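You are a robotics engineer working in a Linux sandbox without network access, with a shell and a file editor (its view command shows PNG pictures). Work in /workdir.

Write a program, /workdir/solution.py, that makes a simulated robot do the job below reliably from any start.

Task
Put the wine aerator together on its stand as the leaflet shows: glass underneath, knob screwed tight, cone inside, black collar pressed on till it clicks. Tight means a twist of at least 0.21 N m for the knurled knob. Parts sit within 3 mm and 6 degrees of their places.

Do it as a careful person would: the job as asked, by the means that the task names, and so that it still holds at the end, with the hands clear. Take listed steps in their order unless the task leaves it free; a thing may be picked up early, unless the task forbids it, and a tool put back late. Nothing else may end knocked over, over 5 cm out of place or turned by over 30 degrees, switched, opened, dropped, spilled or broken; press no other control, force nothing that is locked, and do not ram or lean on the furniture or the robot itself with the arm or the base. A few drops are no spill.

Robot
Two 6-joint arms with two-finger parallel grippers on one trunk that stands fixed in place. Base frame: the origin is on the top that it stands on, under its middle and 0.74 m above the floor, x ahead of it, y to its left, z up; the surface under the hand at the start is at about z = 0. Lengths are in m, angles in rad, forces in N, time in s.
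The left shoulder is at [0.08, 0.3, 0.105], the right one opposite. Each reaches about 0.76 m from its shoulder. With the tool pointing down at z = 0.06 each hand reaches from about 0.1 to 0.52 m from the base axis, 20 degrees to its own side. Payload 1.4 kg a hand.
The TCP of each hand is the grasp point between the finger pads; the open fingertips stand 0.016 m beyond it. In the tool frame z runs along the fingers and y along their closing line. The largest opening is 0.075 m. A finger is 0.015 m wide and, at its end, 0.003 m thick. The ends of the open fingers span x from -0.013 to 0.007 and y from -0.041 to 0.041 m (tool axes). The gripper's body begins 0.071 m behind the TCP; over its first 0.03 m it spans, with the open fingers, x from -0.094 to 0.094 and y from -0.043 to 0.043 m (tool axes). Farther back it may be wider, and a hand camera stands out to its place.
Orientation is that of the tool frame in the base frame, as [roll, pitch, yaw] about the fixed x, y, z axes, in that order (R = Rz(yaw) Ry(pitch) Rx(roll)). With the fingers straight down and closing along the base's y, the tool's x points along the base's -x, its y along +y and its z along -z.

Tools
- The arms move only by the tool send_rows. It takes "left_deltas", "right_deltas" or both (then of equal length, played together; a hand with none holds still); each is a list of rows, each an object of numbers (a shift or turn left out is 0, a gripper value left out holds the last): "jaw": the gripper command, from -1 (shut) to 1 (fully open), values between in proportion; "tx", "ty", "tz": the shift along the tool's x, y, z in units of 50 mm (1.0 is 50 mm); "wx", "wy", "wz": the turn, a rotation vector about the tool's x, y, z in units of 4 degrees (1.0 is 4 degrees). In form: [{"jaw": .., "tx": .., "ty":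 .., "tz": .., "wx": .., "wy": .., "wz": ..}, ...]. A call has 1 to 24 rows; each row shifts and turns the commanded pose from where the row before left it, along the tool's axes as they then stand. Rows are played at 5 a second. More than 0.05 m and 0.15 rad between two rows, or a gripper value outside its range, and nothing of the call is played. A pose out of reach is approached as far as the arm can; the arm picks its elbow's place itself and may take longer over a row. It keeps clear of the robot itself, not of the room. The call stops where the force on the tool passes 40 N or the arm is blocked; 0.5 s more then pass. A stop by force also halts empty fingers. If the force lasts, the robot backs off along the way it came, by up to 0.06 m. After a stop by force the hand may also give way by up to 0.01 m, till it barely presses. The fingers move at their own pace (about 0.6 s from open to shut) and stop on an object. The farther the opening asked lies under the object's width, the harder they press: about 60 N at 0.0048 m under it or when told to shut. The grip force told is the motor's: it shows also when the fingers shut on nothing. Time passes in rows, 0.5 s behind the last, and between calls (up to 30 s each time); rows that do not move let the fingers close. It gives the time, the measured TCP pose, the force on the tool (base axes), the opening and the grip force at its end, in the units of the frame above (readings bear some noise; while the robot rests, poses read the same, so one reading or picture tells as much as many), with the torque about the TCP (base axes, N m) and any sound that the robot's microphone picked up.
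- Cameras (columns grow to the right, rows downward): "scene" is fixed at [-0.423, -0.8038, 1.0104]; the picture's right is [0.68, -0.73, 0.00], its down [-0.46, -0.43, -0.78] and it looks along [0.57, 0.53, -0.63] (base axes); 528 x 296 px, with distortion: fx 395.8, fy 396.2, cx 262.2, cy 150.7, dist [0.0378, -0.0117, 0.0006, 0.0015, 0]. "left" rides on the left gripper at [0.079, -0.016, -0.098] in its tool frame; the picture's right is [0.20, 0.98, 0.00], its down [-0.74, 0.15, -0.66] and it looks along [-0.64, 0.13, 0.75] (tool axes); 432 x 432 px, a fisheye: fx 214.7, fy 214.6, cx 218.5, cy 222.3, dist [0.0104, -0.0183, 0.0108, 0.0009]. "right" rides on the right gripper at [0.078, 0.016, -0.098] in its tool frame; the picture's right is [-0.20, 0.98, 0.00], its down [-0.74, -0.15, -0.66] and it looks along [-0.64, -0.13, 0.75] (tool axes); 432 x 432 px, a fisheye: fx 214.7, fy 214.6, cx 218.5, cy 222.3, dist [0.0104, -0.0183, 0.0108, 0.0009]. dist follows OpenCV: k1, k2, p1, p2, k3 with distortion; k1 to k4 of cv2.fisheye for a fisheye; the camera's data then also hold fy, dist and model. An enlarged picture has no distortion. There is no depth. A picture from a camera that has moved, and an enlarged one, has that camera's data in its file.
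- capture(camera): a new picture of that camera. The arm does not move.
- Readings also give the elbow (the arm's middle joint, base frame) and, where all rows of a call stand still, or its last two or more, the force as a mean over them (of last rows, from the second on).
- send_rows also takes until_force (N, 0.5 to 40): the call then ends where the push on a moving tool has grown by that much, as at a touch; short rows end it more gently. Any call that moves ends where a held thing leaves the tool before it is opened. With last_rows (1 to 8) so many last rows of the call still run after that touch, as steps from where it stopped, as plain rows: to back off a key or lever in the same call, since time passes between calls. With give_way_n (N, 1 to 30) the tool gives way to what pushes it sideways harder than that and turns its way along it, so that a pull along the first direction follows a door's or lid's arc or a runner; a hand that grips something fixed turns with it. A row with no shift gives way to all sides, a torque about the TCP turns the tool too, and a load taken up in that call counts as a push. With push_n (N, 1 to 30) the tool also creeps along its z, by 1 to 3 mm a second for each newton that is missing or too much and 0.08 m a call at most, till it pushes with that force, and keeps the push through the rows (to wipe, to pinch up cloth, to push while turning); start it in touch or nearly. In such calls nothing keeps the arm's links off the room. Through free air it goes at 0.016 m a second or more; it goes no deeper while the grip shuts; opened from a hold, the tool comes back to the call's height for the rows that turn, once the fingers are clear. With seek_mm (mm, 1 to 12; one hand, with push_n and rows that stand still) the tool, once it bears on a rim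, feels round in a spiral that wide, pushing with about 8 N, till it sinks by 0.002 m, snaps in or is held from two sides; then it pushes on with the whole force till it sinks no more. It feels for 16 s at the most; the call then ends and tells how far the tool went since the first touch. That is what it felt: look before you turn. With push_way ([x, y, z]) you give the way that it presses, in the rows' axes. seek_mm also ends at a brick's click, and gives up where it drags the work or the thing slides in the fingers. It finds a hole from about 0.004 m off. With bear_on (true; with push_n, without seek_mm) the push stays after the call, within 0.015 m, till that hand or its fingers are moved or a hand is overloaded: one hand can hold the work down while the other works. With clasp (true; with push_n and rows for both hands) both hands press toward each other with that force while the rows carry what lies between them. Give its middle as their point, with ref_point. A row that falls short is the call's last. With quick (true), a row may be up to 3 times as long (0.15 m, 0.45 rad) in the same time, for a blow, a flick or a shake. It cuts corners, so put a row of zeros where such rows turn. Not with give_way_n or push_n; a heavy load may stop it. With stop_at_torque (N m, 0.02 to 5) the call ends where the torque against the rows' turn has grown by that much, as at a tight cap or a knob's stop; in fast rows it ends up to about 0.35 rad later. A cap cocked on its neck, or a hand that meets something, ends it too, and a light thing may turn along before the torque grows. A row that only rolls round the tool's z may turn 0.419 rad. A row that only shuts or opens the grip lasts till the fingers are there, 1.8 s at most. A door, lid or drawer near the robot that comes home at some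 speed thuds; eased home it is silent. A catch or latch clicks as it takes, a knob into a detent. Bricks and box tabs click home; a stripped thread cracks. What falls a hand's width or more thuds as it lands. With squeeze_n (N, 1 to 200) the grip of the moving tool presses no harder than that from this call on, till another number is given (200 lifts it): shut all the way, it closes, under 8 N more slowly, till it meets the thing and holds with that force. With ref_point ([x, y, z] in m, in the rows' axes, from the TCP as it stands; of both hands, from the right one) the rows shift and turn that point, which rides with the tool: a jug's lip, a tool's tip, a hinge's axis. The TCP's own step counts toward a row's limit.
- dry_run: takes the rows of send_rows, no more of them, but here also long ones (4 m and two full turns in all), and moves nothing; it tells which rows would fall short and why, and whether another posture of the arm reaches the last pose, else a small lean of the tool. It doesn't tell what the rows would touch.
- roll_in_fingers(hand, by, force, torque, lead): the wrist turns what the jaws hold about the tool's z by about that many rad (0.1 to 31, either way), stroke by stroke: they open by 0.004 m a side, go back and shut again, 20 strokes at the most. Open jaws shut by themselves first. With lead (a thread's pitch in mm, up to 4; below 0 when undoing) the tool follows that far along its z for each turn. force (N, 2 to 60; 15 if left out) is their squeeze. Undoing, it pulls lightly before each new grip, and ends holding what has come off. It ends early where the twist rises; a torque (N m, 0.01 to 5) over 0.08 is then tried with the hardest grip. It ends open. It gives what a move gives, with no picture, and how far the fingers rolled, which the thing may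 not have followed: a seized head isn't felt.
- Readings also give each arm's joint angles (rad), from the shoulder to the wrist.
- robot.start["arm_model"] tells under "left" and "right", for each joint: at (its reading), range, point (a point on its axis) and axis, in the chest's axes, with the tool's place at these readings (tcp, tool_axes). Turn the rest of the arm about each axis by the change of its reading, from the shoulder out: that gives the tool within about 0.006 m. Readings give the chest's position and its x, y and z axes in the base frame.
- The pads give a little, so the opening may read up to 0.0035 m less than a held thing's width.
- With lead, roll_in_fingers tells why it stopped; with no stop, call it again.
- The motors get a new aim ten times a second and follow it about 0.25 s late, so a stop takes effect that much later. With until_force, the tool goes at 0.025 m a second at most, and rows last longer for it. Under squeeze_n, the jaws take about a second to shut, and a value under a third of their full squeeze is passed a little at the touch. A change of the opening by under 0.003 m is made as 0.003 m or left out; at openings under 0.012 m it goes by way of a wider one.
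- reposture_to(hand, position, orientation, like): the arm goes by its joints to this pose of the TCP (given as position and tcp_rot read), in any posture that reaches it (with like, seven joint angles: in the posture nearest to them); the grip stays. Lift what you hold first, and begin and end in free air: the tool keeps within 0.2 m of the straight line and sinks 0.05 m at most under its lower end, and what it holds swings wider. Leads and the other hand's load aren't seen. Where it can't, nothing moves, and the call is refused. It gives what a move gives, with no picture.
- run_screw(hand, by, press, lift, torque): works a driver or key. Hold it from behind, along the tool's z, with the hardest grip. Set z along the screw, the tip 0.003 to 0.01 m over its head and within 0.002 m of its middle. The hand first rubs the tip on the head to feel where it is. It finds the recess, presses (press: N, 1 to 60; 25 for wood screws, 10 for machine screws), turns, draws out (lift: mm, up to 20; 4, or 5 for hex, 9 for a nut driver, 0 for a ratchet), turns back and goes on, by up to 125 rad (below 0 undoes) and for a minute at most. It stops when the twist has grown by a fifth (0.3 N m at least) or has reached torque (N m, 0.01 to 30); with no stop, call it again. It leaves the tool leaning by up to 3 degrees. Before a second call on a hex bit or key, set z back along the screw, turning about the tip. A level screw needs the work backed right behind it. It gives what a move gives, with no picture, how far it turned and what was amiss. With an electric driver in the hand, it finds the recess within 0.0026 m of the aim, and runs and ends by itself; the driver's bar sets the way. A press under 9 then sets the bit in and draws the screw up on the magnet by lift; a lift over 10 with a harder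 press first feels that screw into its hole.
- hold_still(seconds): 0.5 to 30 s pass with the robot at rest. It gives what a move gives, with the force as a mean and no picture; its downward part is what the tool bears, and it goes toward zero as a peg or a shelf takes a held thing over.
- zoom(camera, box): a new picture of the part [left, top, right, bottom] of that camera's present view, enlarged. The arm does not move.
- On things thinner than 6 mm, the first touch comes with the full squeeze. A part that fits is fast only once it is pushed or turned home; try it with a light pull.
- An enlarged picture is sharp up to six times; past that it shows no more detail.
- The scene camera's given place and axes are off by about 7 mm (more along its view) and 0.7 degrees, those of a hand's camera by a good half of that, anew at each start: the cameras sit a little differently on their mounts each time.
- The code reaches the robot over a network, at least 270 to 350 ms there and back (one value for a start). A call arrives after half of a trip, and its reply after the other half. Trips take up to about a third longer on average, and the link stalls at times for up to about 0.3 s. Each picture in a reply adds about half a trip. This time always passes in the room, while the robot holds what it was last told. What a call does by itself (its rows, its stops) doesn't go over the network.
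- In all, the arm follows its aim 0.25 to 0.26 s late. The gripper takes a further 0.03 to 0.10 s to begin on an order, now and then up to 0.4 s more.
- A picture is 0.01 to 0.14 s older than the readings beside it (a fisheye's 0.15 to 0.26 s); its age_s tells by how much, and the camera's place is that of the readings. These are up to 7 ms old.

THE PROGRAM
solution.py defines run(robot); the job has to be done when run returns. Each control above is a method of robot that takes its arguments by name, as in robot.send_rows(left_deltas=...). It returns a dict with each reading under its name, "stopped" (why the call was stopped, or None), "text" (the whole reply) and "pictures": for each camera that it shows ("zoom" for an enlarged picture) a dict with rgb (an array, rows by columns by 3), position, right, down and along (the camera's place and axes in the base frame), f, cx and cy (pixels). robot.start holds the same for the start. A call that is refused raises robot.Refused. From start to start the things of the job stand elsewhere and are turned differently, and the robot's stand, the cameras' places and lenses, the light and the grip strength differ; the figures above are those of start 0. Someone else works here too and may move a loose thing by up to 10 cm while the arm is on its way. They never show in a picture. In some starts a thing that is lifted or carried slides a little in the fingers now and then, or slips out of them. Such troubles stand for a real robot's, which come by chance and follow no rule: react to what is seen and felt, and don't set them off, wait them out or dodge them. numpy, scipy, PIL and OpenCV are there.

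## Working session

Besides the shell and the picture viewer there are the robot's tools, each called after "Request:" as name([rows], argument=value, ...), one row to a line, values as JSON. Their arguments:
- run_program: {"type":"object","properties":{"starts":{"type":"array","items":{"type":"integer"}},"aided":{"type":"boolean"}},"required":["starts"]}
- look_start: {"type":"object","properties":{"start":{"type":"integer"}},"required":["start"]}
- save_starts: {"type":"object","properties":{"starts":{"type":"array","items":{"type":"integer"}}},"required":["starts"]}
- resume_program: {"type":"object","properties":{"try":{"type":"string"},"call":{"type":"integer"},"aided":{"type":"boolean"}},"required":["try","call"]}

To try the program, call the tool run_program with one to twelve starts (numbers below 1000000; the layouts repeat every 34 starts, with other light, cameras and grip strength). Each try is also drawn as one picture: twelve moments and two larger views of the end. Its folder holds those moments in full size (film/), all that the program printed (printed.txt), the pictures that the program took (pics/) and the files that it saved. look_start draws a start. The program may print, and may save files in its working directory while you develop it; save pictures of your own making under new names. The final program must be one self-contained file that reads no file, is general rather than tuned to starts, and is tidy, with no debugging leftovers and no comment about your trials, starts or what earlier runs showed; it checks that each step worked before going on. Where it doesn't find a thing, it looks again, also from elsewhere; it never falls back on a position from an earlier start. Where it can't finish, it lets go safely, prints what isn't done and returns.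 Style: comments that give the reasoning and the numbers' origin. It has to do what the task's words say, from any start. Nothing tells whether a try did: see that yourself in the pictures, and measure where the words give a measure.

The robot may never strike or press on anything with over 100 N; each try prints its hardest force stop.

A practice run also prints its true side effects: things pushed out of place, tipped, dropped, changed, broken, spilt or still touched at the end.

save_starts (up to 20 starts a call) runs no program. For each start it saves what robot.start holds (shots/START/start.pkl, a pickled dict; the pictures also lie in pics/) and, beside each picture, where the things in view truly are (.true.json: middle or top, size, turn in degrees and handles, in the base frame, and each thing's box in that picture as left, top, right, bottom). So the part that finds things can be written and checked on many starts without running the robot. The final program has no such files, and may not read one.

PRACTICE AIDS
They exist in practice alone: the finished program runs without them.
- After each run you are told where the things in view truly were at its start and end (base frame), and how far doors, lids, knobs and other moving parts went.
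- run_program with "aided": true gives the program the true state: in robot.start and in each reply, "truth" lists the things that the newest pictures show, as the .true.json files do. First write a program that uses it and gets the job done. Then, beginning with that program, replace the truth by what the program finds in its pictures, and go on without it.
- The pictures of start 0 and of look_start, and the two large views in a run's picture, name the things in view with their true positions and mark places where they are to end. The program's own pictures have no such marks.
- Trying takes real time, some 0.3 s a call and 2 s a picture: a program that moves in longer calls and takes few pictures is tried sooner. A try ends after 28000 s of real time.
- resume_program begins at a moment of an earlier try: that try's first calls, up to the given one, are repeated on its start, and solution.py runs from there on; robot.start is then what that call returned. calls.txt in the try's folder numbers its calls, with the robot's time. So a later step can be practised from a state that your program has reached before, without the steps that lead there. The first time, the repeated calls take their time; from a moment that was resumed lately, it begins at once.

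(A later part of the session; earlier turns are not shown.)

```bash
cd /workdir && cat src/body.py src/spec.py src/fit.py src/belief.py
```

```text
class Hull:
    """A convex solid given by its corners in mm, with those of its edges that show well."""

    def __init__(self, points, lines=()):
        self.points, self.lines = np.array(points) / 1000, np.array(lines).reshape(-1, 2, 3) / 1000
        self.planes = np.unique(ConvexHull(self.points).equations.round(6), axis=0)

    def distance(self, P):
        return (P @ self.planes[:, :3].T + self.planes[:, 3]).max(-1)

    def edges(self, eye, step):
        return np.vstack([np.zeros((0, 7))] + [edge_points(a, b, step, 1) for a, b in self.lines])

    def corners(self):
        return np.array([self.points.min(0), self.points.max(0)])


class Balls:
    """A rough stand-in for a part of the robot."""
    clear = False

    def __init__(self, centres, radii):
        self.centres, self.radii = centres, radii

    def distance(self, P):
        square = (P * P).sum(-1)[..., None] - 2 * P @ self.centres.T + (self.centres ** 2).sum(1)
        return (np.sqrt(np.maximum(square, 0)) - self.radii).min(-1)

    def hides(self, P, eye, slack):
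        way, to = unit(P - eye), self.centres - eye
        along = way @ to.T
        near = (to * to).sum(1) - along ** 2 < (self.radii + slack) ** 2
        return (near & (along > 0) & (along < np.linalg.norm(P - eye, axis=1)[:, None])).any(1)


def chain(a, b, n):
    return np.linspace(a, b, n) / 1000


# A finger in tool axes, y counted from its inner face: a wedge for the tip and one for the root.
TIP = [(5.4, 0, 16), (6.8, 2.4, 16), (-4.3, 0, 16), (-4.3, 2.4, 16), (7.2, 0.4, -15), (8, 7.3, -15), (-30.7, 0.8, -15), (-30.7, 5, -15)]
ROOT = TIP[4:] + [(7, 2.9, -50), (7.7, 22.3, -50), (-62, 2, -41), (-62, 12, -45), (-92, 2, -48), (-92, 22, -66), (7, 22, -66), (7, 2, -66), (-92, 2, -66)]
FINGER_EDGES = [((5.4, -0.1, 16), (7.2, 0.4, -15)), ((7.2, 0.4, -15), (7, 2.9, -50)), ((6.8, 2.4, 16), (7.4, 4.6, 0)),
                ((7.4, 4.6, 0), (8, 7.3, -15)), ((8, 7.3, -15), (7.7, 22.3, -50)), ((-4.3, -0.4, 16), (-42, 1.3, -28.2)),
                ((5.4, -0.1, 16), (6.8, 2.4, 16)), ((5.4, -0.1, 16), (-4.3, -0.4, 16))]
PALM = [(x, y, z) for x in (-94, 7) for y in (-43, 43) for z in (-66, -101)]


@functools.lru_cache(64)
def gripper(opening_mm, clear=False):
    def placed(points, side):
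        return (np.array(points) + [0, opening_mm / 2, 0]) * [1, side, 1]

    tips = [Hull(placed(TIP, side), placed(FINGER_EDGES, side)) for side in (1, -1)]
    return Shape(*tips, *[Hull(placed(ROOT, side)) for side in (1, -1)], Hull(PALM), clear=clear)


def balls(*groups):
    """Rows of x, y, z, radius, and the air that is to be left round the ball."""
    return np.vstack([np.c_[points, np.full(len(points), r / 1000), np.full(len(points), air / 1000)] for points, r, air in groups])


FINGER_BALLS = balls((chain((4.5, 1.5, 14.5), (-3, 1.5, 14.5), 2), 1.8, 1.5),
                     (chain((4.5, 2.5, 7), (4, 4, -15), 4), 3.3, 1.5), (chain((-8, 2, 7), (-27, 3, -15), 4), 2.8, 1.5),
                     (chain((1, 7, -26), (-2, 12, -55), 3), 9, 3), (chain((-35, 5, -28), (-83, 12, -57), 5), 9, 4),
                     (chain((-25, 10, -45), (-55, 12, -57), 2), 12, 3))
HAND_BALLS = balls(*[(chain((-8, y, -83), (-78, y, -83), 4), 20, 6) for y in (-27, 0, 27)],
                   (chain((-44, 0, -110), (-44, 0, -200), 4), 35, 10), (chain((0, 0, -118), (55, 0, -112), 3), 16, 6))
CAMERA_BALL = {hand: balls((chain((83, -20 * s, -108), (0, 0, 0), 1), 20, 8)) for hand, s in SIDE.items()}
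UPPER_BALLS = balls((chain((0, 0, 90), (0, 0, 264), 5), 42, 15))
FORE_BALLS = balls((chain((-60, 0, 40), (-60, 0, 245), 6), 36, 15))
WRIST_BALLS = balls((chain((-50, 0, 74), (0, 0, 74), 2), 36, 12))
FOOT_BALLS = {hand: balls((chain((60, 300 * s, 15), (60, 300 * s, 55), 2), 45, 0), (chain((80, 300 * s, 105), (0, 0, 0), 1), 52, 0))
              for hand, s in SIDE.items()}
MAST_BALLS = balls((chain((0, 0, 10), (0, 0, 45), 2), 58, 0), (chain((0, 0, 80), (-135, 0, 540), 16), 28, 0),
                   (chain((-135, 0, 570), (-135, 0, 680), 4), 30, 0), (chain((-80, -30, 700), (-80, 30, 700), 2), 60, 0))


def arm_balls(hand, q, opening, load=None):
    """Centres, radii and wanted air of the balls that cover an arm; load holds more of them in tool axes."""
    a, b, c, _, e = links(hand, q)
    finger = FINGER_BALLS + [0, opening / 2, 0, 0, 0]
    tool = np.vstack([finger, finger * [1, -1, 1, 1, 1], HAND_BALLS, CAMERA_BALL[hand]] + ([] if load is None else [load]))
    groups = ((a, UPPER_BALLS), (b, FORE_BALLS), (c, WRIST_BALLS), (e, tool))
    table = np.vstack([g for _, g in groups])
    return np.concatenate([apply(T, g[:, :3]) for T, g in groups], -2), table[:, 3], table[:, 4]

BOARD = [(-210, -96.5, 0), (210, -96.5, 0), (210, 38, 265), (-210, 38, 265)]
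SHAPES = {**PARTS, "leaflet": Shape(Hull(BOARD + [(-210, 96.5, 0), (210, 96.5, 0)], list(zip(BOARD, np.roll(BOARD, 1, 0)))))}

PLAY, DRIFT = 0.002, 0.004


@dataclasses.dataclass
class Step:
    """How a part is held and where it goes; lengths in mm."""
    on: str            # the part that takes it
    seat: tuple        # its place in that part's frame
    depth: float       # how far above the seat it is clear of that part
    bites: list        # points of the part that go between the pads, each with the part's width there
    pad: float         # how far beyond the TCP such a point lies
    squeeze: float     # N
    ways: int = 0      # in how many turns about its axis it looks the same; 0 for a round one


STEPS = {
    "dish": Step("base", (40, 0, 20), 6, [((0, 0, 15), 60)], 10, 30),
    "glass": Step("dish", (0, 0, 4), 13, [((0, 0, 48), 49.6)], 2, 20),
    "column": Step("base", (-50, 0, 20), 43.3, [((0, 0, 90), 20), ((0, 0, 115), 20)], 11, 60, 4),
    "arm": Step("column", (0, 0, 133.5), 25.5, [((0, 0, 12), 34), ((35, 0, 11.5), 23.6)], 10, 50, 1),
    "knob": Step("column", (0, 0, 149.5), 9.5, [((0, 0, 14), 32)], 9, 40),
    "body": Step("arm", (90, 0, -33.7), 49.7, [((0, 0, 70), 46)], 4, 40),
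    "cone": Step("body", (0, 0, 54.5), 31.5, [((0, 0, 39), 11.2)], 9, 20),
    "collar": Step("body", (0, 0, 73), 27, [((0, 0, 24), 56.2)], 2, 60),
    "sieve": Step("collar", (0, 0, 32.1), 11.9, [((0, 0, 21), 56.6)], 10, 30),
}
STAND_OFF = 0.075
GOOD_FIT = 0.18
MOUNT = {"left": pose(rot([-0.5997, -0.488, 1.3037]), [0.0786, -0.0163, -0.0973]),
         "right": pose(rot([-0.515, -0.6325, 1.6898]), [0.0787, 0.0163, -0.0985])}
HOVER = 0.018


def play_of(name, mm, degrees):
    """A covariance for a part's pose; a round part's turn about its axis means nothing and is left alone."""
    return spread(mm, degrees * np.array([1, 1, name not in STEPS or STEPS[name].ways > 0]))

def soft_picture(view):
    if not hasattr(view, "soft"):
        a = np.sqrt(view.rgb.astype(np.float32) + 12)
        a = a @ np.float32([[1 / 3, 0.8, 0.4], [1 / 3, 0, -0.8], [1 / 3, -0.8, 0.4]])
        a[..., 0], a[..., 1:] = cv2.GaussianBlur(a[..., 0], (0, 0), 0.7), cv2.GaussianBlur(a[..., 1:], (0, 0), 1.2)
        view.soft = a
        view.gy, view.gx = np.gradient(a, axis=(0, 1))
        view.grain = max(0.012, float(np.percentile(np.linalg.norm(view.gx, axis=2)[view.rgb.max(2) > 25], 50)))
    return view.soft


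def outline(view, shape, T, others=(), px=4.0):
    """The edge points of a shape at pose T that the view can see."""
    eye = apply(inv(T), view.T[:3, 3])
    E = shape.edges(eye, px * np.linalg.norm(eye - shape.middle) / view.f[0])
    u = view.project(apply(T, E[:, :3]))
    E = E[(E[:, 6] > 0) & (u > 3).all(1) & (u < view.size - 4).all(1)]
    if not shape.clear:
        E = E[~shape.hides(E[:, :3], eye)]
    for other, To, slack in others:
        if not other.clear:
            back = inv(To)
            E = E[~other.hides(apply(back @ T, E[:, :3]), apply(back, view.T[:3, 3]), slack)]
    return E


def in_picture(view, T, E):
    P = apply(T, E[:, :3])
    u = view.project(P)
    t = unit(view.project(P + 1e-4 * E[:, 3:6] @ T[:3, :3].T) - u)
    return P, u, t[:, ::-1] * [-1, 1]


def contrast(view, u, n, offsets):
    """How strongly the picture changes across the edge at each offset, from 0 to 1."""
    soft_picture(view)
    at = (u[:, None, None] + offsets[:, None, None] * n[:, None, None] + np.array([-1.5, 0, 1.5])[:, None] * (n[:, ::-1] * [-1, 1])[:, None, None])
    at = at.astype(np.float32).reshape(len(u), -1, 2)
    gx, gy = (cv2.remap(g, at, None, cv2.INTER_LINEAR).reshape(len(u), -1, 3, 3).mean(2) for g in (view.gx, view.gy))
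    nx, ny = n[:, 0, None, None], n[:, 1, None, None]
    across, along = np.linalg.norm(gx * nx + gy * ny, axis=2), np.linalg.norm(gx * ny - gy * nx, axis=2)
    return across, np.maximum(across - along, 0) ** 2 / (across ** 2 + (3 * view.grain) ** 2)


def nearest_edges(view, u, n, reach):
    s = np.arange(-reach - 1, reach + 1.01, 0.5)
    g, sure = contrast(view, u, n, s)
    a, b, c = g[:, :-2], g[:, 1:-1], g[:, 2:]
    score = np.where((b >= a) & (b > c), sure[:, 1:-1], 0)
    k = (score * np.exp(-(s[1:-1] / reach) ** 2)).argmax(1)
    i = np.arange(len(u))
    a, b, c = a[i, k], b[i, k], c[i, k]
    return s[k + 1] + 0.25 * np.clip((a - c) / np.minimum(a - 2 * b + c, -1e-9), -1, 1), score[i, k]


def nudge(T, x, centre):
    R = rot(x[3:])
    return pose(R, centre + x[:3] - R @ centre) @ T


def pixel_slopes(view, P, u, n, origin):
    """By how many pixels each edge point moves across its edge for a shift, and a turn about the origin."""
    J = ((view.project(P + 1e-5 * np.eye(3)[:, None]) - u) * n).sum(-1).T / 1e-5
    return np.c_[J, np.cross(P - origin, J)]


def refine(view, E, T, info, reaches=(4, 3, 2, 1.5, 1.5), T0=None):
    T0 = T if T0 is None else T0
    for reach in reaches:
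        P, u, n = in_picture(view, T, E)
        d, w = nearest_edges(view, u, n, reach)
        J, off = pixel_slopes(view, P, u, n, T[:3, 3]), between(T0, T)
        x = np.zeros(6)
        for scale in (reach / 2, reach / 3, reach / 3):
            k = w * E[:, 6] / (1 + ((d - J @ x) / scale) ** 2) ** 2
            H = (J.T * k) @ J / 4
            x = np.linalg.solve(H + info, (J.T * k) @ d / 4 - info @ off)
        T = nudge(T, x, T[:3, 3])
    return T, H, float(k.sum() / E[:, 6].sum())


def edge_maps(view, blur):
    """For twelve directions, how much more like an edge each pixel is than its surroundings."""
    if not hasattr(view, "maps"):
        soft_picture(view)
        sharp = []
        for a in np.arange(12) * np.pi / 12:
            c, s = np.float32(np.cos(a)), np.float32(np.sin(a))
            smear = np.zeros((7, 7), np.float32)
            for t in np.linspace(-2.4, 2.4, 9):
                smear[int(round(3 + t * c)), int(round(3 - t * s))] += 1 / 9
            across, along = (np.sqrt(cv2.transform(cv2.filter2D(g, -1, smear) ** 2, np.ones((1, 3))))
                             for g in (view.gx * c + view.gy * s, view.gx * s - view.gy * c))
            sharp.append(np.maximum(across - along, 0) ** 2 / (across ** 2 + np.float32(2.5 * view.grain) ** 2))
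        view.maps = {0: sharp}
    if blur not in view.maps:
        maps = np.array([cv2.GaussianBlur(m, (0, 0), blur) - 0.7 * cv2.blur(m, (int(6 * blur + 10) | 1,) * 2) for m in view.maps[0]])
        maps[:, [0, -1]] = maps[:, :, [0, -1]] = 0
        view.maps[blur] = maps * np.float32(np.hypot(blur, 1.5) / 2)
    return view.maps[blur]


def edge_scores(view, E, poses, blur):
    """How well an outline lies on the picture's edges at each of many poses."""
    maps, out = edge_maps(view, blur), []
    E = E.astype(np.float32)
    for i in range(0, len(poses), 500):
        T = (inv(view.T) @ poses[i:i + 500]).astype(np.float32)
        u = view.pixels(apply(T, E[:, :3]))
        t = view.pixels(apply(T, E[:, :3] + 0.001 * E[:, 3:6])) - u
        way = np.rint(np.arctan2(t[..., 0], -t[..., 1]) * (12 / np.pi)).astype(int) % 12
        x, y = (np.clip(u[..., k] + 0.5, 0, view.size[k] - 1).astype(int) for k in (0, 1))
        out.append(maps[way, y, x] @ E[:, 6] / E[:, 6].sum())
    return np.concatenate(out)


def nudged(T, X):
    return pose(rot(X[:, 3:]) @ T[:3, :3], T[:3, 3] + X[:, :3])


def search(view, E, T0, cov, keep=5):
    """Likely poses: draw many, keep the best that differ, and draw round those again on sharper maps."""
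    E = E[np.linspace(0, len(E) - 1, min(len(E), 110)).astype(int)]
    J = pixel_slopes(view, *in_picture(view, T0, E), T0[:3, 3])
    metric, info = J.T @ J / len(J), np.linalg.inv(cov)
    rng = np.random.default_rng(0)
    scatter = np.sqrt(np.trace(metric @ cov))
    blur = float(np.clip(2 ** np.round(np.log2(scatter / 3.5)), 1, 16))
    X = rng.multivariate_normal(np.zeros(6), 2 * cov, int(np.clip(600 * scatter, 600, 9000)), check_valid="ignore")
    X[0] = 0
    while True:
        score = edge_scores(view, E, nudged(T0, X), blur) - 0.0015 * ((X @ info) * X).sum(1)
        best = []
        for _ in range(keep if blur == 1 else 16):
            best.append(X[score.argmax()])
            score[(((X - best[-1]) @ metric) * (X - best[-1])).sum(1) < (1.3 * blur) ** 2] = -9
        if blur == 1:
            return nudged(T0, np.array(best))
        steps = rng.multivariate_normal(np.zeros(6), np.linalg.inv(info + metric / (0.45 * blur) ** 2), 200, check_valid="ignore")
        steps[0] = 0
        X = (np.array(best)[:, None] + steps).reshape(-1, 6)
        blur /= 2


def locate(view, shape, T0, cov, others=()):
    """Fit a shape whose pose is T0 with covariance cov (shift, then turn about its origin)."""
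    E = outline(view, shape, T0, others)
    if len(E) < 20:
        return T0, np.zeros((6, 6)), 0.0
    info = np.linalg.inv(cov)
    fits = [refine(view, E, T, info, (4, 3, 2, 1.5), T0) for T in (T0, *search(view, E, T0, cov))]
    T = max(fits, key=lambda fit: fit[2] - 0.002 * between(T0, fit[0]) @ info @ between(T0, fit[0]))[0]
    E = outline(view, shape, T, others, 3.0)
    if len(E) < 20:
        return T0, np.zeros((6, 6)), 0.0
    return refine(view, E, T, info, (3, 2, 1.5, 1.5), T0)


def fit_floor(view, P, origin):
    """The error that a fit keeps however many edge points it has, from the model's dimensions and the edges' blur."""
    middle = P.mean(0)
    ray = middle - view.T[:3, 3]
    far, size = np.linalg.norm(ray), np.sqrt(((P - middle) ** 2).sum(1).mean())
    side = 0.00012 + 0.25 * far / view.f[0]
    cov = np.diag([side ** 2] * 3 + [(0.7 * side / size) ** 2] * 3)
    cov[:3, :3] += np.outer(ray, ray) * (0.5 * side / size) ** 2
    A = about(origin - middle)
    return A @ cov @ A.T

def spread(mm, degrees):
    """A covariance of shifts and turns from their standard deviations, one or three of each."""
    return np.diag(np.r_[np.broadcast_to(mm, 3) / 1000, np.radians(np.broadcast_to(degrees, 3))] ** 2)


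class Belief:
    """One Kalman filter over all that is uncertain: the cameras' mounts, the arms' joints and the things.

    Each frame has a pose in its parent (None is the table) and six error states; an arm has six for its
    joints' offsets and six for their play. As all share one covariance, an error that is common to a held
    part and its seat drops out of the move between them."""

    def __init__(self):
        names = ["scene camera", *SHAPES] + [hand + kind for hand in SIDE for kind in (" camera", " offset", " play")]
        self.slot = {name: slice(6 * i, 6 * i + 6) for i, name in enumerate(names)}
        self.P = np.zeros((6 * len(names),) * 2)
        self.parent, self.local, self.joints = {}, {}, {}
        self.error = {hand + kind: np.zeros(6) for hand in SIDE for kind in (" offset", " play")}
        for hand in SIDE:
            self.loosen(hand + " offset", np.diag([0.03] * 5 + [0.05]) ** 2)
            self.loosen(hand + " play", np.eye(6) * PLAY ** 2)

    def loosen(self, name, cov):
        self.P[self.slot[name], self.slot[name]] += cov

    def put(self, name, parent, T, cov):
        self.parent[name], self.local[name] = parent, T
        self.P[self.slot[name]] = self.P[:, self.slot[name]] = 0
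        self.loosen(name, cov)

    def forget(self, name):
        self.parent.pop(name, None)
        self.local.pop(name, None)

    def correction(self, hand):
        return self.error[hand + " offset"] + self.error[hand + " play"]

    def frame(self, name):
        """A frame's pose, and the twists by which it moves with each state."""
        if name is None or name in SIDE:
            J = np.zeros((6, len(self.P)))
            if name is None:
                return np.eye(4), J
            q = self.joints[name] + self.correction(name)
            J[:, self.slot[name + " offset"]] = J[:, self.slot[name + " play"]] = joint_twists(name, q)
            return fk(name, q), J
        T, J = self.frame(self.parent[name])
        T = T @ self.local[name]
        J[:, self.slot[name]] += own_twists(T)
        return T, J

    def pose(self, name):
        return self.frame(name)[0]

    def seen_from(self, name, other):
        """A frame's pose, and its shift and turn against another frame for each state."""
        T, J = self.frame(name)
        return T, about(T[:3, 3]) @ (J - self.frame(other)[1])

    def doubt(self, name, other):
        D = self.seen_from(name, other)[1]
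        return D @ self.P @ D.T

    def hand_over(self, name, parent, cov):
        """Let a frame ride on another parent from now on."""
        (T, J), (Tp, Jp) = self.frame(name), self.frame(parent)
        F = np.eye(len(self.P))
        F[self.slot[name]] = np.linalg.solve(own_twists(T), J - Jp)
        self.P = F @ self.P @ F.T
        self.parent[name], self.local[name] = parent, inv(Tp) @ T
        self.loosen(name, cov)

    def moved(self, hand, q):
        """Take new joint readings. The play is drawn anew as a joint turns; sag makes the offsets drift."""
        travel = abs(q - self.joints.get(hand, q))
        self.joints[hand] = q
        s, keep = self.slot[hand + " play"], np.exp(-np.maximum(travel - 0.001, 0) / 0.08)
        self.error[hand + " play"] *= keep
        self.P[s] *= keep[:, None]
        self.P[:, s] *= keep
        self.loosen(hand + " play", np.diag(1 - keep ** 2) * PLAY ** 2)
        self.loosen(hand + " offset", np.eye(6) * DRIFT ** 2 * min(np.linalg.norm(travel), 1))

    def learn(self, D, H, g):
        """Take a measurement of D x in information form: its cost is x' D' H D x / 2 - g' D x."""
        K = self.P @ D.T @ np.linalg.inv(np.eye(len(H)) + H @ D @ self.P @ D.T)
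        x = K @ g
        self.P -= K @ H @ D @ self.P
        self.P = (self.P + self.P.T) / 2
        for name, s in self.slot.items():
            if name in self.error:
                self.error[name] += x[s]
            elif name in self.local:
                self.local[name] = self.local[name] @ pose(rot(x[s][3:]), x[s][:3])
```

```bash
cd /workdir && cat src/plan.py src/rig.py
```

```text
@dataclasses.dataclass
class Grip:
    """A way to hold a part."""
    hand: str
    tool: np.ndarray   # the tool's pose in the part's frame
    width: float
    cost: float

    @property
    def opening(self):
        return min(self.width + 0.018, 0.075)

    @property
    def parting(self):
        return min(self.width + (0.012 if self.width > 0.015 else 0.008), 0.075)


def spins(name):
    n = STEPS[name].ways or 36
    return turn(2, np.arange(n) * 2 * np.pi / n)


def grips(name, steep):
    """The jaws close across the part's axis and lean about their closing line; with a positive lean the camera is low."""
    step = STEPS[name]
    leans = (-55, -42, -30, -20, 10, 20, 28, 36, 44) + ((-85, -70, 55, 65, 75, 88) if steep else ())
    for (k, (bite, width)), lean, hand, flip in itertools.product(enumerate(step.bites), leans, SIDE, (0, np.pi)[:1 + (step.ways == 1)]):
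        tool = shift(*np.array(bite) / 1000) @ turn(2, flip) @ turn(1, np.pi - np.radians(lean)) @ shift(z=-step.pad / 1000)
        yield Grip(hand, tool, width / 1000, 0.3 * k + (abs(lean - 30) / 60 if lean > 0 else 1.2))


def raised(T, height):
    return shift(z=height) @ T


def backed(T, length, level=False):
    """The tool drawn back along its fingers, or level where there is no reach above."""
    way = -T[..., :3, 2]
    return pose(p=length * unit(way * [1, 1, 0.25] if level else way)) @ T


class Planner:
    """Finds grips and paths that are in reach and keep clear of all that the belief holds."""

    def __init__(self, belief, opening):
        self.belief, self.opening = belief, opening

    def solve(self, hand, T):
        """The joints as they are to read for a true tool pose, and their margin to the limits."""
        q, margin = ik(hand, T)
        q = q - self.belief.correction(hand)
        return q, np.minimum(margin + 0.03, np.minimum(q - Q_LOW, Q_HIGH - q).min(-1))

    def things(self, without=()):
        b = self.belief
        return {name: b.pose(name) for name in SHAPES if name in b.local and name not in without and b.parent[name] not in SIDE}

    def clearance(self, hand, Q, opening, things, load=None, other_arm=False):
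        """The least room that the arm leaves beyond its wanted air, for each row of joints; at most 0.03 m."""
        P, radii, air = arm_balls(hand, Q + self.belief.correction(hand), opening, load)
        gap = P[..., 2].copy()
        need = radii + air
        for name, T in things.items():
            shape = SHAPES[name]
            near = np.linalg.norm(P - apply(T, shape.middle), axis=-1) < shape.radius + need + 0.03
            if near.any():
                gap[near] = np.minimum(gap[near], shape.distance(apply(inv(T), P[near])) - (0.015 if name == "leaflet" else 0))
        other = OTHER[hand]
        fixed = [MAST_BALLS[:12, :4], FOOT_BALLS[other][:, :4]]
        if other_arm:
            centres, r, _ = arm_balls(other, self.belief.joints[other], self.opening[other])
            fixed.append(np.c_[centres, r + 0.02][r > 0.008])
        fixed = np.vstack(fixed)
        gap = np.minimum(gap, Balls(fixed[:, :3], fixed[:, 3]).distance(P))
        own = len(UPPER_BALLS) + len(FORE_BALLS)
        gap[:, own:] = np.minimum(gap[:, own:], Balls(FOOT_BALLS[hand][:, :3], FOOT_BALLS[hand][:, 3]).distance(P[:, own:]))
        for k in range(len(UPPER_BALLS)):
            gap[:, own + 2:] = np.minimum(gap[:, own + 2:], np.linalg.norm(P[:, own + 2:] - P[:, k:k + 1], axis=-1) - radii[k])
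        return np.minimum((gap - need).min(-1), 0.03)

    def cost(self, hand, stations, opening, things):
        """What speaks against each of several series of tool poses; infinite where one is out of reach or collides."""
        Q, margin = self.solve(hand, stations)
        margin = margin.min(0)
        cost = np.full(len(margin), np.inf)
        ok = margin > 0.05
        if ok.any():
            room = self.clearance(hand, Q[:, ok].reshape(-1, 6), opening, things).reshape(len(Q), -1).min(0)
            bent = abs(Q[0, ok, 4]) * 0.5 + abs(Q[0, ok, 5]) * 0.15
            cost[ok] = np.where(room > 0, 3 * np.maximum(0.3 - margin[ok], 0) + 100 * np.maximum(0.004 - room, 0) + bent, np.inf)
        return cost

    def visit(self, name, grip, T, rise, things, opening):
        """The cheapest way to have the part at pose T in this grip, with room to raise it and for the open jaws to come or go.

        Returns the cost, the spin of the part about its axis, and whether the jaws come and go level."""
        tool = T @ spins(name) @ grip.tool
        things = {**things, name: T}
        best = (np.inf, None, False)
        for level in (False, True):
            stations = np.array([tool, raised(tool, rise / 2), raised(tool, rise), backed(tool, 0.03, level), backed(tool, STAND_OFF, level)])
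            cost = self.cost(grip.hand, stations, opening, things) + level
            if cost.min() < best[0]:
                best = (cost.min(), spins(name)[cost.argmin()], level)
            if best[0] < 1:
                break
        return best

    def path(self, hand, start, goal, opening, load=None):
        """Joint waypoints from start to goal by way of raised or drawn-in poses, or None."""
        things = self.things()

        def vias(q):
            T = fk(hand, q)
            inward = np.r_[[0.06, 0.3 * SIDE[hand]] - T[:2, 3], 0]
            moves = [z * UP + pull * unit(inward) for z in (0.03, 0.07, 0.13, 0.22, 0.32) for pull in (0, np.linalg.norm(inward) - 0.27)]
            return [q, *np.clip(ik(hand, pose(p=moves) @ T)[0], Q_LOW + 0.06, Q_HIGH - 0.06)]

        nodes = np.array(vias(start) + vias(goal))
        n = len(nodes) // 2
        ends = self.clearance(hand, nodes[[0, n]], opening, things, load, True)
        tips = fk(hand, nodes)[:, :3, 3]

        @functools.cache
        def free(i, j):
            Q = np.linspace(nodes[i], nodes[j], 2 + int(abs(nodes[i] - nodes[j]).max() / 0.04))
            away = np.linalg.norm(fk(hand, Q)[:, None, :3, 3] - tips[[0, n]], axis=-1)
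            wanted = np.minimum((np.minimum(ends, 0.004) - 0.003 + 0.15 * away).min(1), 0.02)
            return (self.clearance(hand, Q, opening, things, load, True) >= wanted).all()

        def length(way):
            return np.linalg.norm(np.diff(tips[way], axis=0), axis=1).sum() + 0.05 * abs(np.diff(nodes[way], axis=0)).sum()

        for way in sorted(([0, i, n + j, n] for i in range(n) for j in range(n)), key=length):
            if all(i == j or free(i, j) for i, j in ((way[0], way[1]), (way[2], way[3]), (way[1], way[2]))):
                return nodes[list(dict.fromkeys(way))]
        return None

class Trouble(Exception):
    """A step did not go as planned; the job takes stock and goes on from what it then sees."""


class Rig:
    """The robot's arms and cameras, tied to the belief."""

    def __init__(self, robot):
        self.robot, self.belief, self.opening = robot, Belief(), {}
        self.planner = Planner(self.belief, self.opening)
        self.read(robot.start)
        self.aim = {hand: read_pose(robot.start, hand) for hand in SIDE}
        self.lens = {camera: View(picture) for camera, picture in robot.start["pictures"].items()}
        T = self.lens["scene"].T
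        self.belief.put("scene camera", None, T, spread(np.array([7, 7, 14]), 0.7))
        for hand in SIDE:
            self.belief.put(hand + " camera", hand, MOUNT[hand], spread(3.5, 0.35))

    def read(self, reply):
        self.reply = reply
        for hand in SIDE:
            q, finer = read_joints(reply, hand), ik(hand, read_pose(reply, hand))[0]
            self.belief.moved(hand, finer if abs(finer - q).max() < 0.02 else q)
            self.opening[hand] = reply[hand + "_gripper_width"]

    def held(self, hand):
        return next((name for name in PARTS if self.belief.parent.get(name) == hand), None)

    # ---- moving

    def send(self, hand, rows, **options):
        for i in range(0, len(rows), 24):
            self.read(self.robot.send_rows(**{hand + "_deltas": rows[i:i + 24]}, **options))
            if self.reply["stopped"]:
                self.aim[hand] = read_pose(self.reply, hand)
                raise Trouble(f"the {hand} arm stopped: {self.reply['stopped']}")

    def play(self, hand, Q):
        """Command these joint readings one after the other, as rows of at most 0.035 m and 0.12 rad."""
        rows = []
        for goal in fk(hand, Q):
            for T in line(self.aim[hand], goal, 0.035, 0.12):
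                D = inv(self.aim[hand]) @ T
                steps = np.r_[D[:3, 3] / 0.05, rotvec(D[:3, :3]) / np.radians(4)]
                rows.append(dict(zip(("tx", "ty", "tz", "wx", "wy", "wz"), steps.tolist())))
                self.aim[hand] = T
        self.send(hand, rows)

    def jaws(self, hand, opening, squeeze=200):
        self.send(hand, [{"jaw": float(np.clip(opening / 0.0375 - 1, -1, 1))}], squeeze_n=squeeze)

    def shaken(self, hand, Q, swing=0.9):
        """Joint waypoints with a tremble that lifts the joints' friction, dying away at the last one."""
        reach = np.linalg.norm(fk(hand, Q[-1])[:2, 3] - [0.06, 0.3 * SIDE[hand]])
        band = np.array([0.005, 0.002 + 0.031 * reach, -0.0115, 0.012, 0.010, 0.0085])
        size = np.r_[np.full(len(Q) - 1, swing), np.linspace(1.85, 0.4, 12), 0]
        Q = np.vstack([Q, np.tile(Q[-1], (12, 1))])
        return Q + (size * (-1) ** np.arange(len(Q)))[:, None] * band

    def anchor(self, hand):
        """At rest in free air the tool hangs where its command puts it, so the reading tells the command's sag."""
        now = read_pose(self.reply, hand)
        d = between(self.aim[hand], now)
        self.aim[hand] = nudge(self.aim[hand], d * (0.4 if np.linalg.norm(d[:3]) < 0.002 else 0.8), self.aim[hand][:3, 3])

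    def ease(self, hand, T, step=0.008, free=True, bias=0):
        """Go straight to a true tool pose, to about half a millimetre."""
        q = np.clip(self.planner.solve(hand, T)[0], Q_LOW + 0.02, Q_HIGH - 0.02)
        if np.linalg.norm(between(fk(hand, q + self.belief.correction(hand)), T)[:3]) > 0.02:
            raise Trouble(f"a pose is out of the {hand} arm's reach")
        self.play(hand, self.shaken(hand, ik(hand, line(self.aim[hand], fk(hand, q + bias), step, 0.05))[0]))
        if free:
            self.anchor(hand)

    def travel(self, hand, q):
        """Go round everything to these joint readings."""
        name = self.held(hand)
        load = None if name is None else balls((apply(self.belief.local[name], SHAPES[name].skin), 3, 4))
        way = self.planner.path(hand, self.belief.joints[hand], q, self.opening[hand], load)
        if way is None:
            raise Trouble(f"the {hand} arm finds no free path")
        Q = []
        for a, b in zip(way, way[1:]):
            tips = fk(hand, np.linspace(a, b, 9))[:, :3, 3]
            n = int(max(np.linalg.norm(np.diff(tips, axis=0), axis=1).sum() / 0.022, abs(b - a).max() / 0.07)) + 2
            u = np.linspace(0, 1, n + 1)[1:, None]
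            Q += [*(a + (b - a) * (u - 0.6 * np.sin(2 * np.pi * u) / (2 * np.pi))), b]
        self.play(hand, np.vstack([Q, self.shaken(hand, q[None])]))
        self.anchor(hand)

    # ---- looking

    def blank(self, camera):
        """The camera's view as it is believed to stand, without a new picture."""
        view = copy.copy(self.lens[camera])
        view.T = self.belief.pose(camera + " camera")
        view.camera = camera
        return view

    def picture(self, camera, P=None):
        """A new picture, enlarged so that it just holds the points P if they are given."""
        view = self.blank(camera)
        box = None if P is None else view.box(P)
        if box is None:
            picture = self.robot.capture(camera=camera)["pictures"][camera]
        else:
            picture = self.robot.zoom(camera=camera, box=box)["pictures"]["zoom"]
        new = View(picture)
        new.T, new.camera = view.T, camera
        return new

    def screens(self, camera, name):
        """What may hide a thing from a camera: shape, pose and slack."""
        b = self.belief
        found = [(SHAPES[other], b.pose(other), -0.0003) for other in SHAPES if other in b.local and other != name]
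        rough = [MAST_BALLS[:, :4], *(foot[:, :4] for foot in FOOT_BALLS.values())]
        for hand in SIDE:
            found.append((gripper(round(self.opening[hand] * 1000)), b.pose(hand), 0.0006 if hand == camera else 0.002))
            if hand != camera:
                centres, radii, _ = arm_balls(hand, b.joints[hand] + b.correction(hand), self.opening[hand])
                rough.append(np.c_[centres, radii][radii > 0.015])
        rough = np.vstack(rough)
        return found + [(Balls(rough[:, :3], rough[:, 3]), np.eye(4), 0.0)]

    def measure(self, view, name, shape=None):
        """Fit a thing in a picture and, if the fit is good and agrees with the belief, learn from it."""
        frame = view.camera + " camera"
        view.T = self.belief.pose(frame)
        T0, D = self.belief.seen_from(name, frame)
        screens = self.screens(view.camera, name) if shape is None else ()
        shape = shape or SHAPES[name]
        E = outline(view, shape, T0, screens)
        if len(E) < 25:
            return None
        floor = fit_floor(view, apply(T0, E[:, :3]), T0[:3, 3]) * (5 if name == "glass" else 1)
        cov = D @ self.belief.P @ D.T + floor + spread(0.3, 0.3)
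        T, H, quality = locate(view, shape, T0, cov, screens)
        x, info = between(T0, T), np.linalg.inv(cov)
        self.note(view, name, T0, T, quality, x @ info @ x, len(E))
        if quality < GOOD_FIT or x @ info @ x > 30:
            return False
        soften = np.linalg.inv(np.eye(6) + H @ floor)
        self.belief.learn(D, soften @ H, soften @ (H + info) @ x)
        return True

    def note(self, *a):
        pass

    def look(self, camera, names, P=None):
        """Measure things in one picture of the points P, or of the first thing as a whole."""
        view = self.blank(camera)
        T = self.belief.pose(names[0])
        if P is None:
            E = outline(view, SHAPES[names[0]], T, self.screens(camera, names[0]), 2.0 if camera in SIDE else 0.7)
            if len(E) < 12:
                return dict.fromkeys(names)
            P = apply(T, E[:, :3])
        doubt = self.belief.doubt(names[0], camera + " camera")[:3, :3]
        margin = 0.005 + 2.5 * np.sqrt(np.trace(doubt) / 2)
        view = self.picture(camera, (P[:, None] + margin * np.vstack([np.eye(3), -np.eye(3)])).reshape(-1, 3))
        return {name: self.measure(view, name) for name in names}

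    def find_fingers(self, hand):
        """The open fingers in a hand's picture tell how its camera sits on the mount."""
        shape = gripper(round(self.opening[hand] * 1000), True)
        view = self.blank(hand)
        self.measure(view, hand, shape)
```

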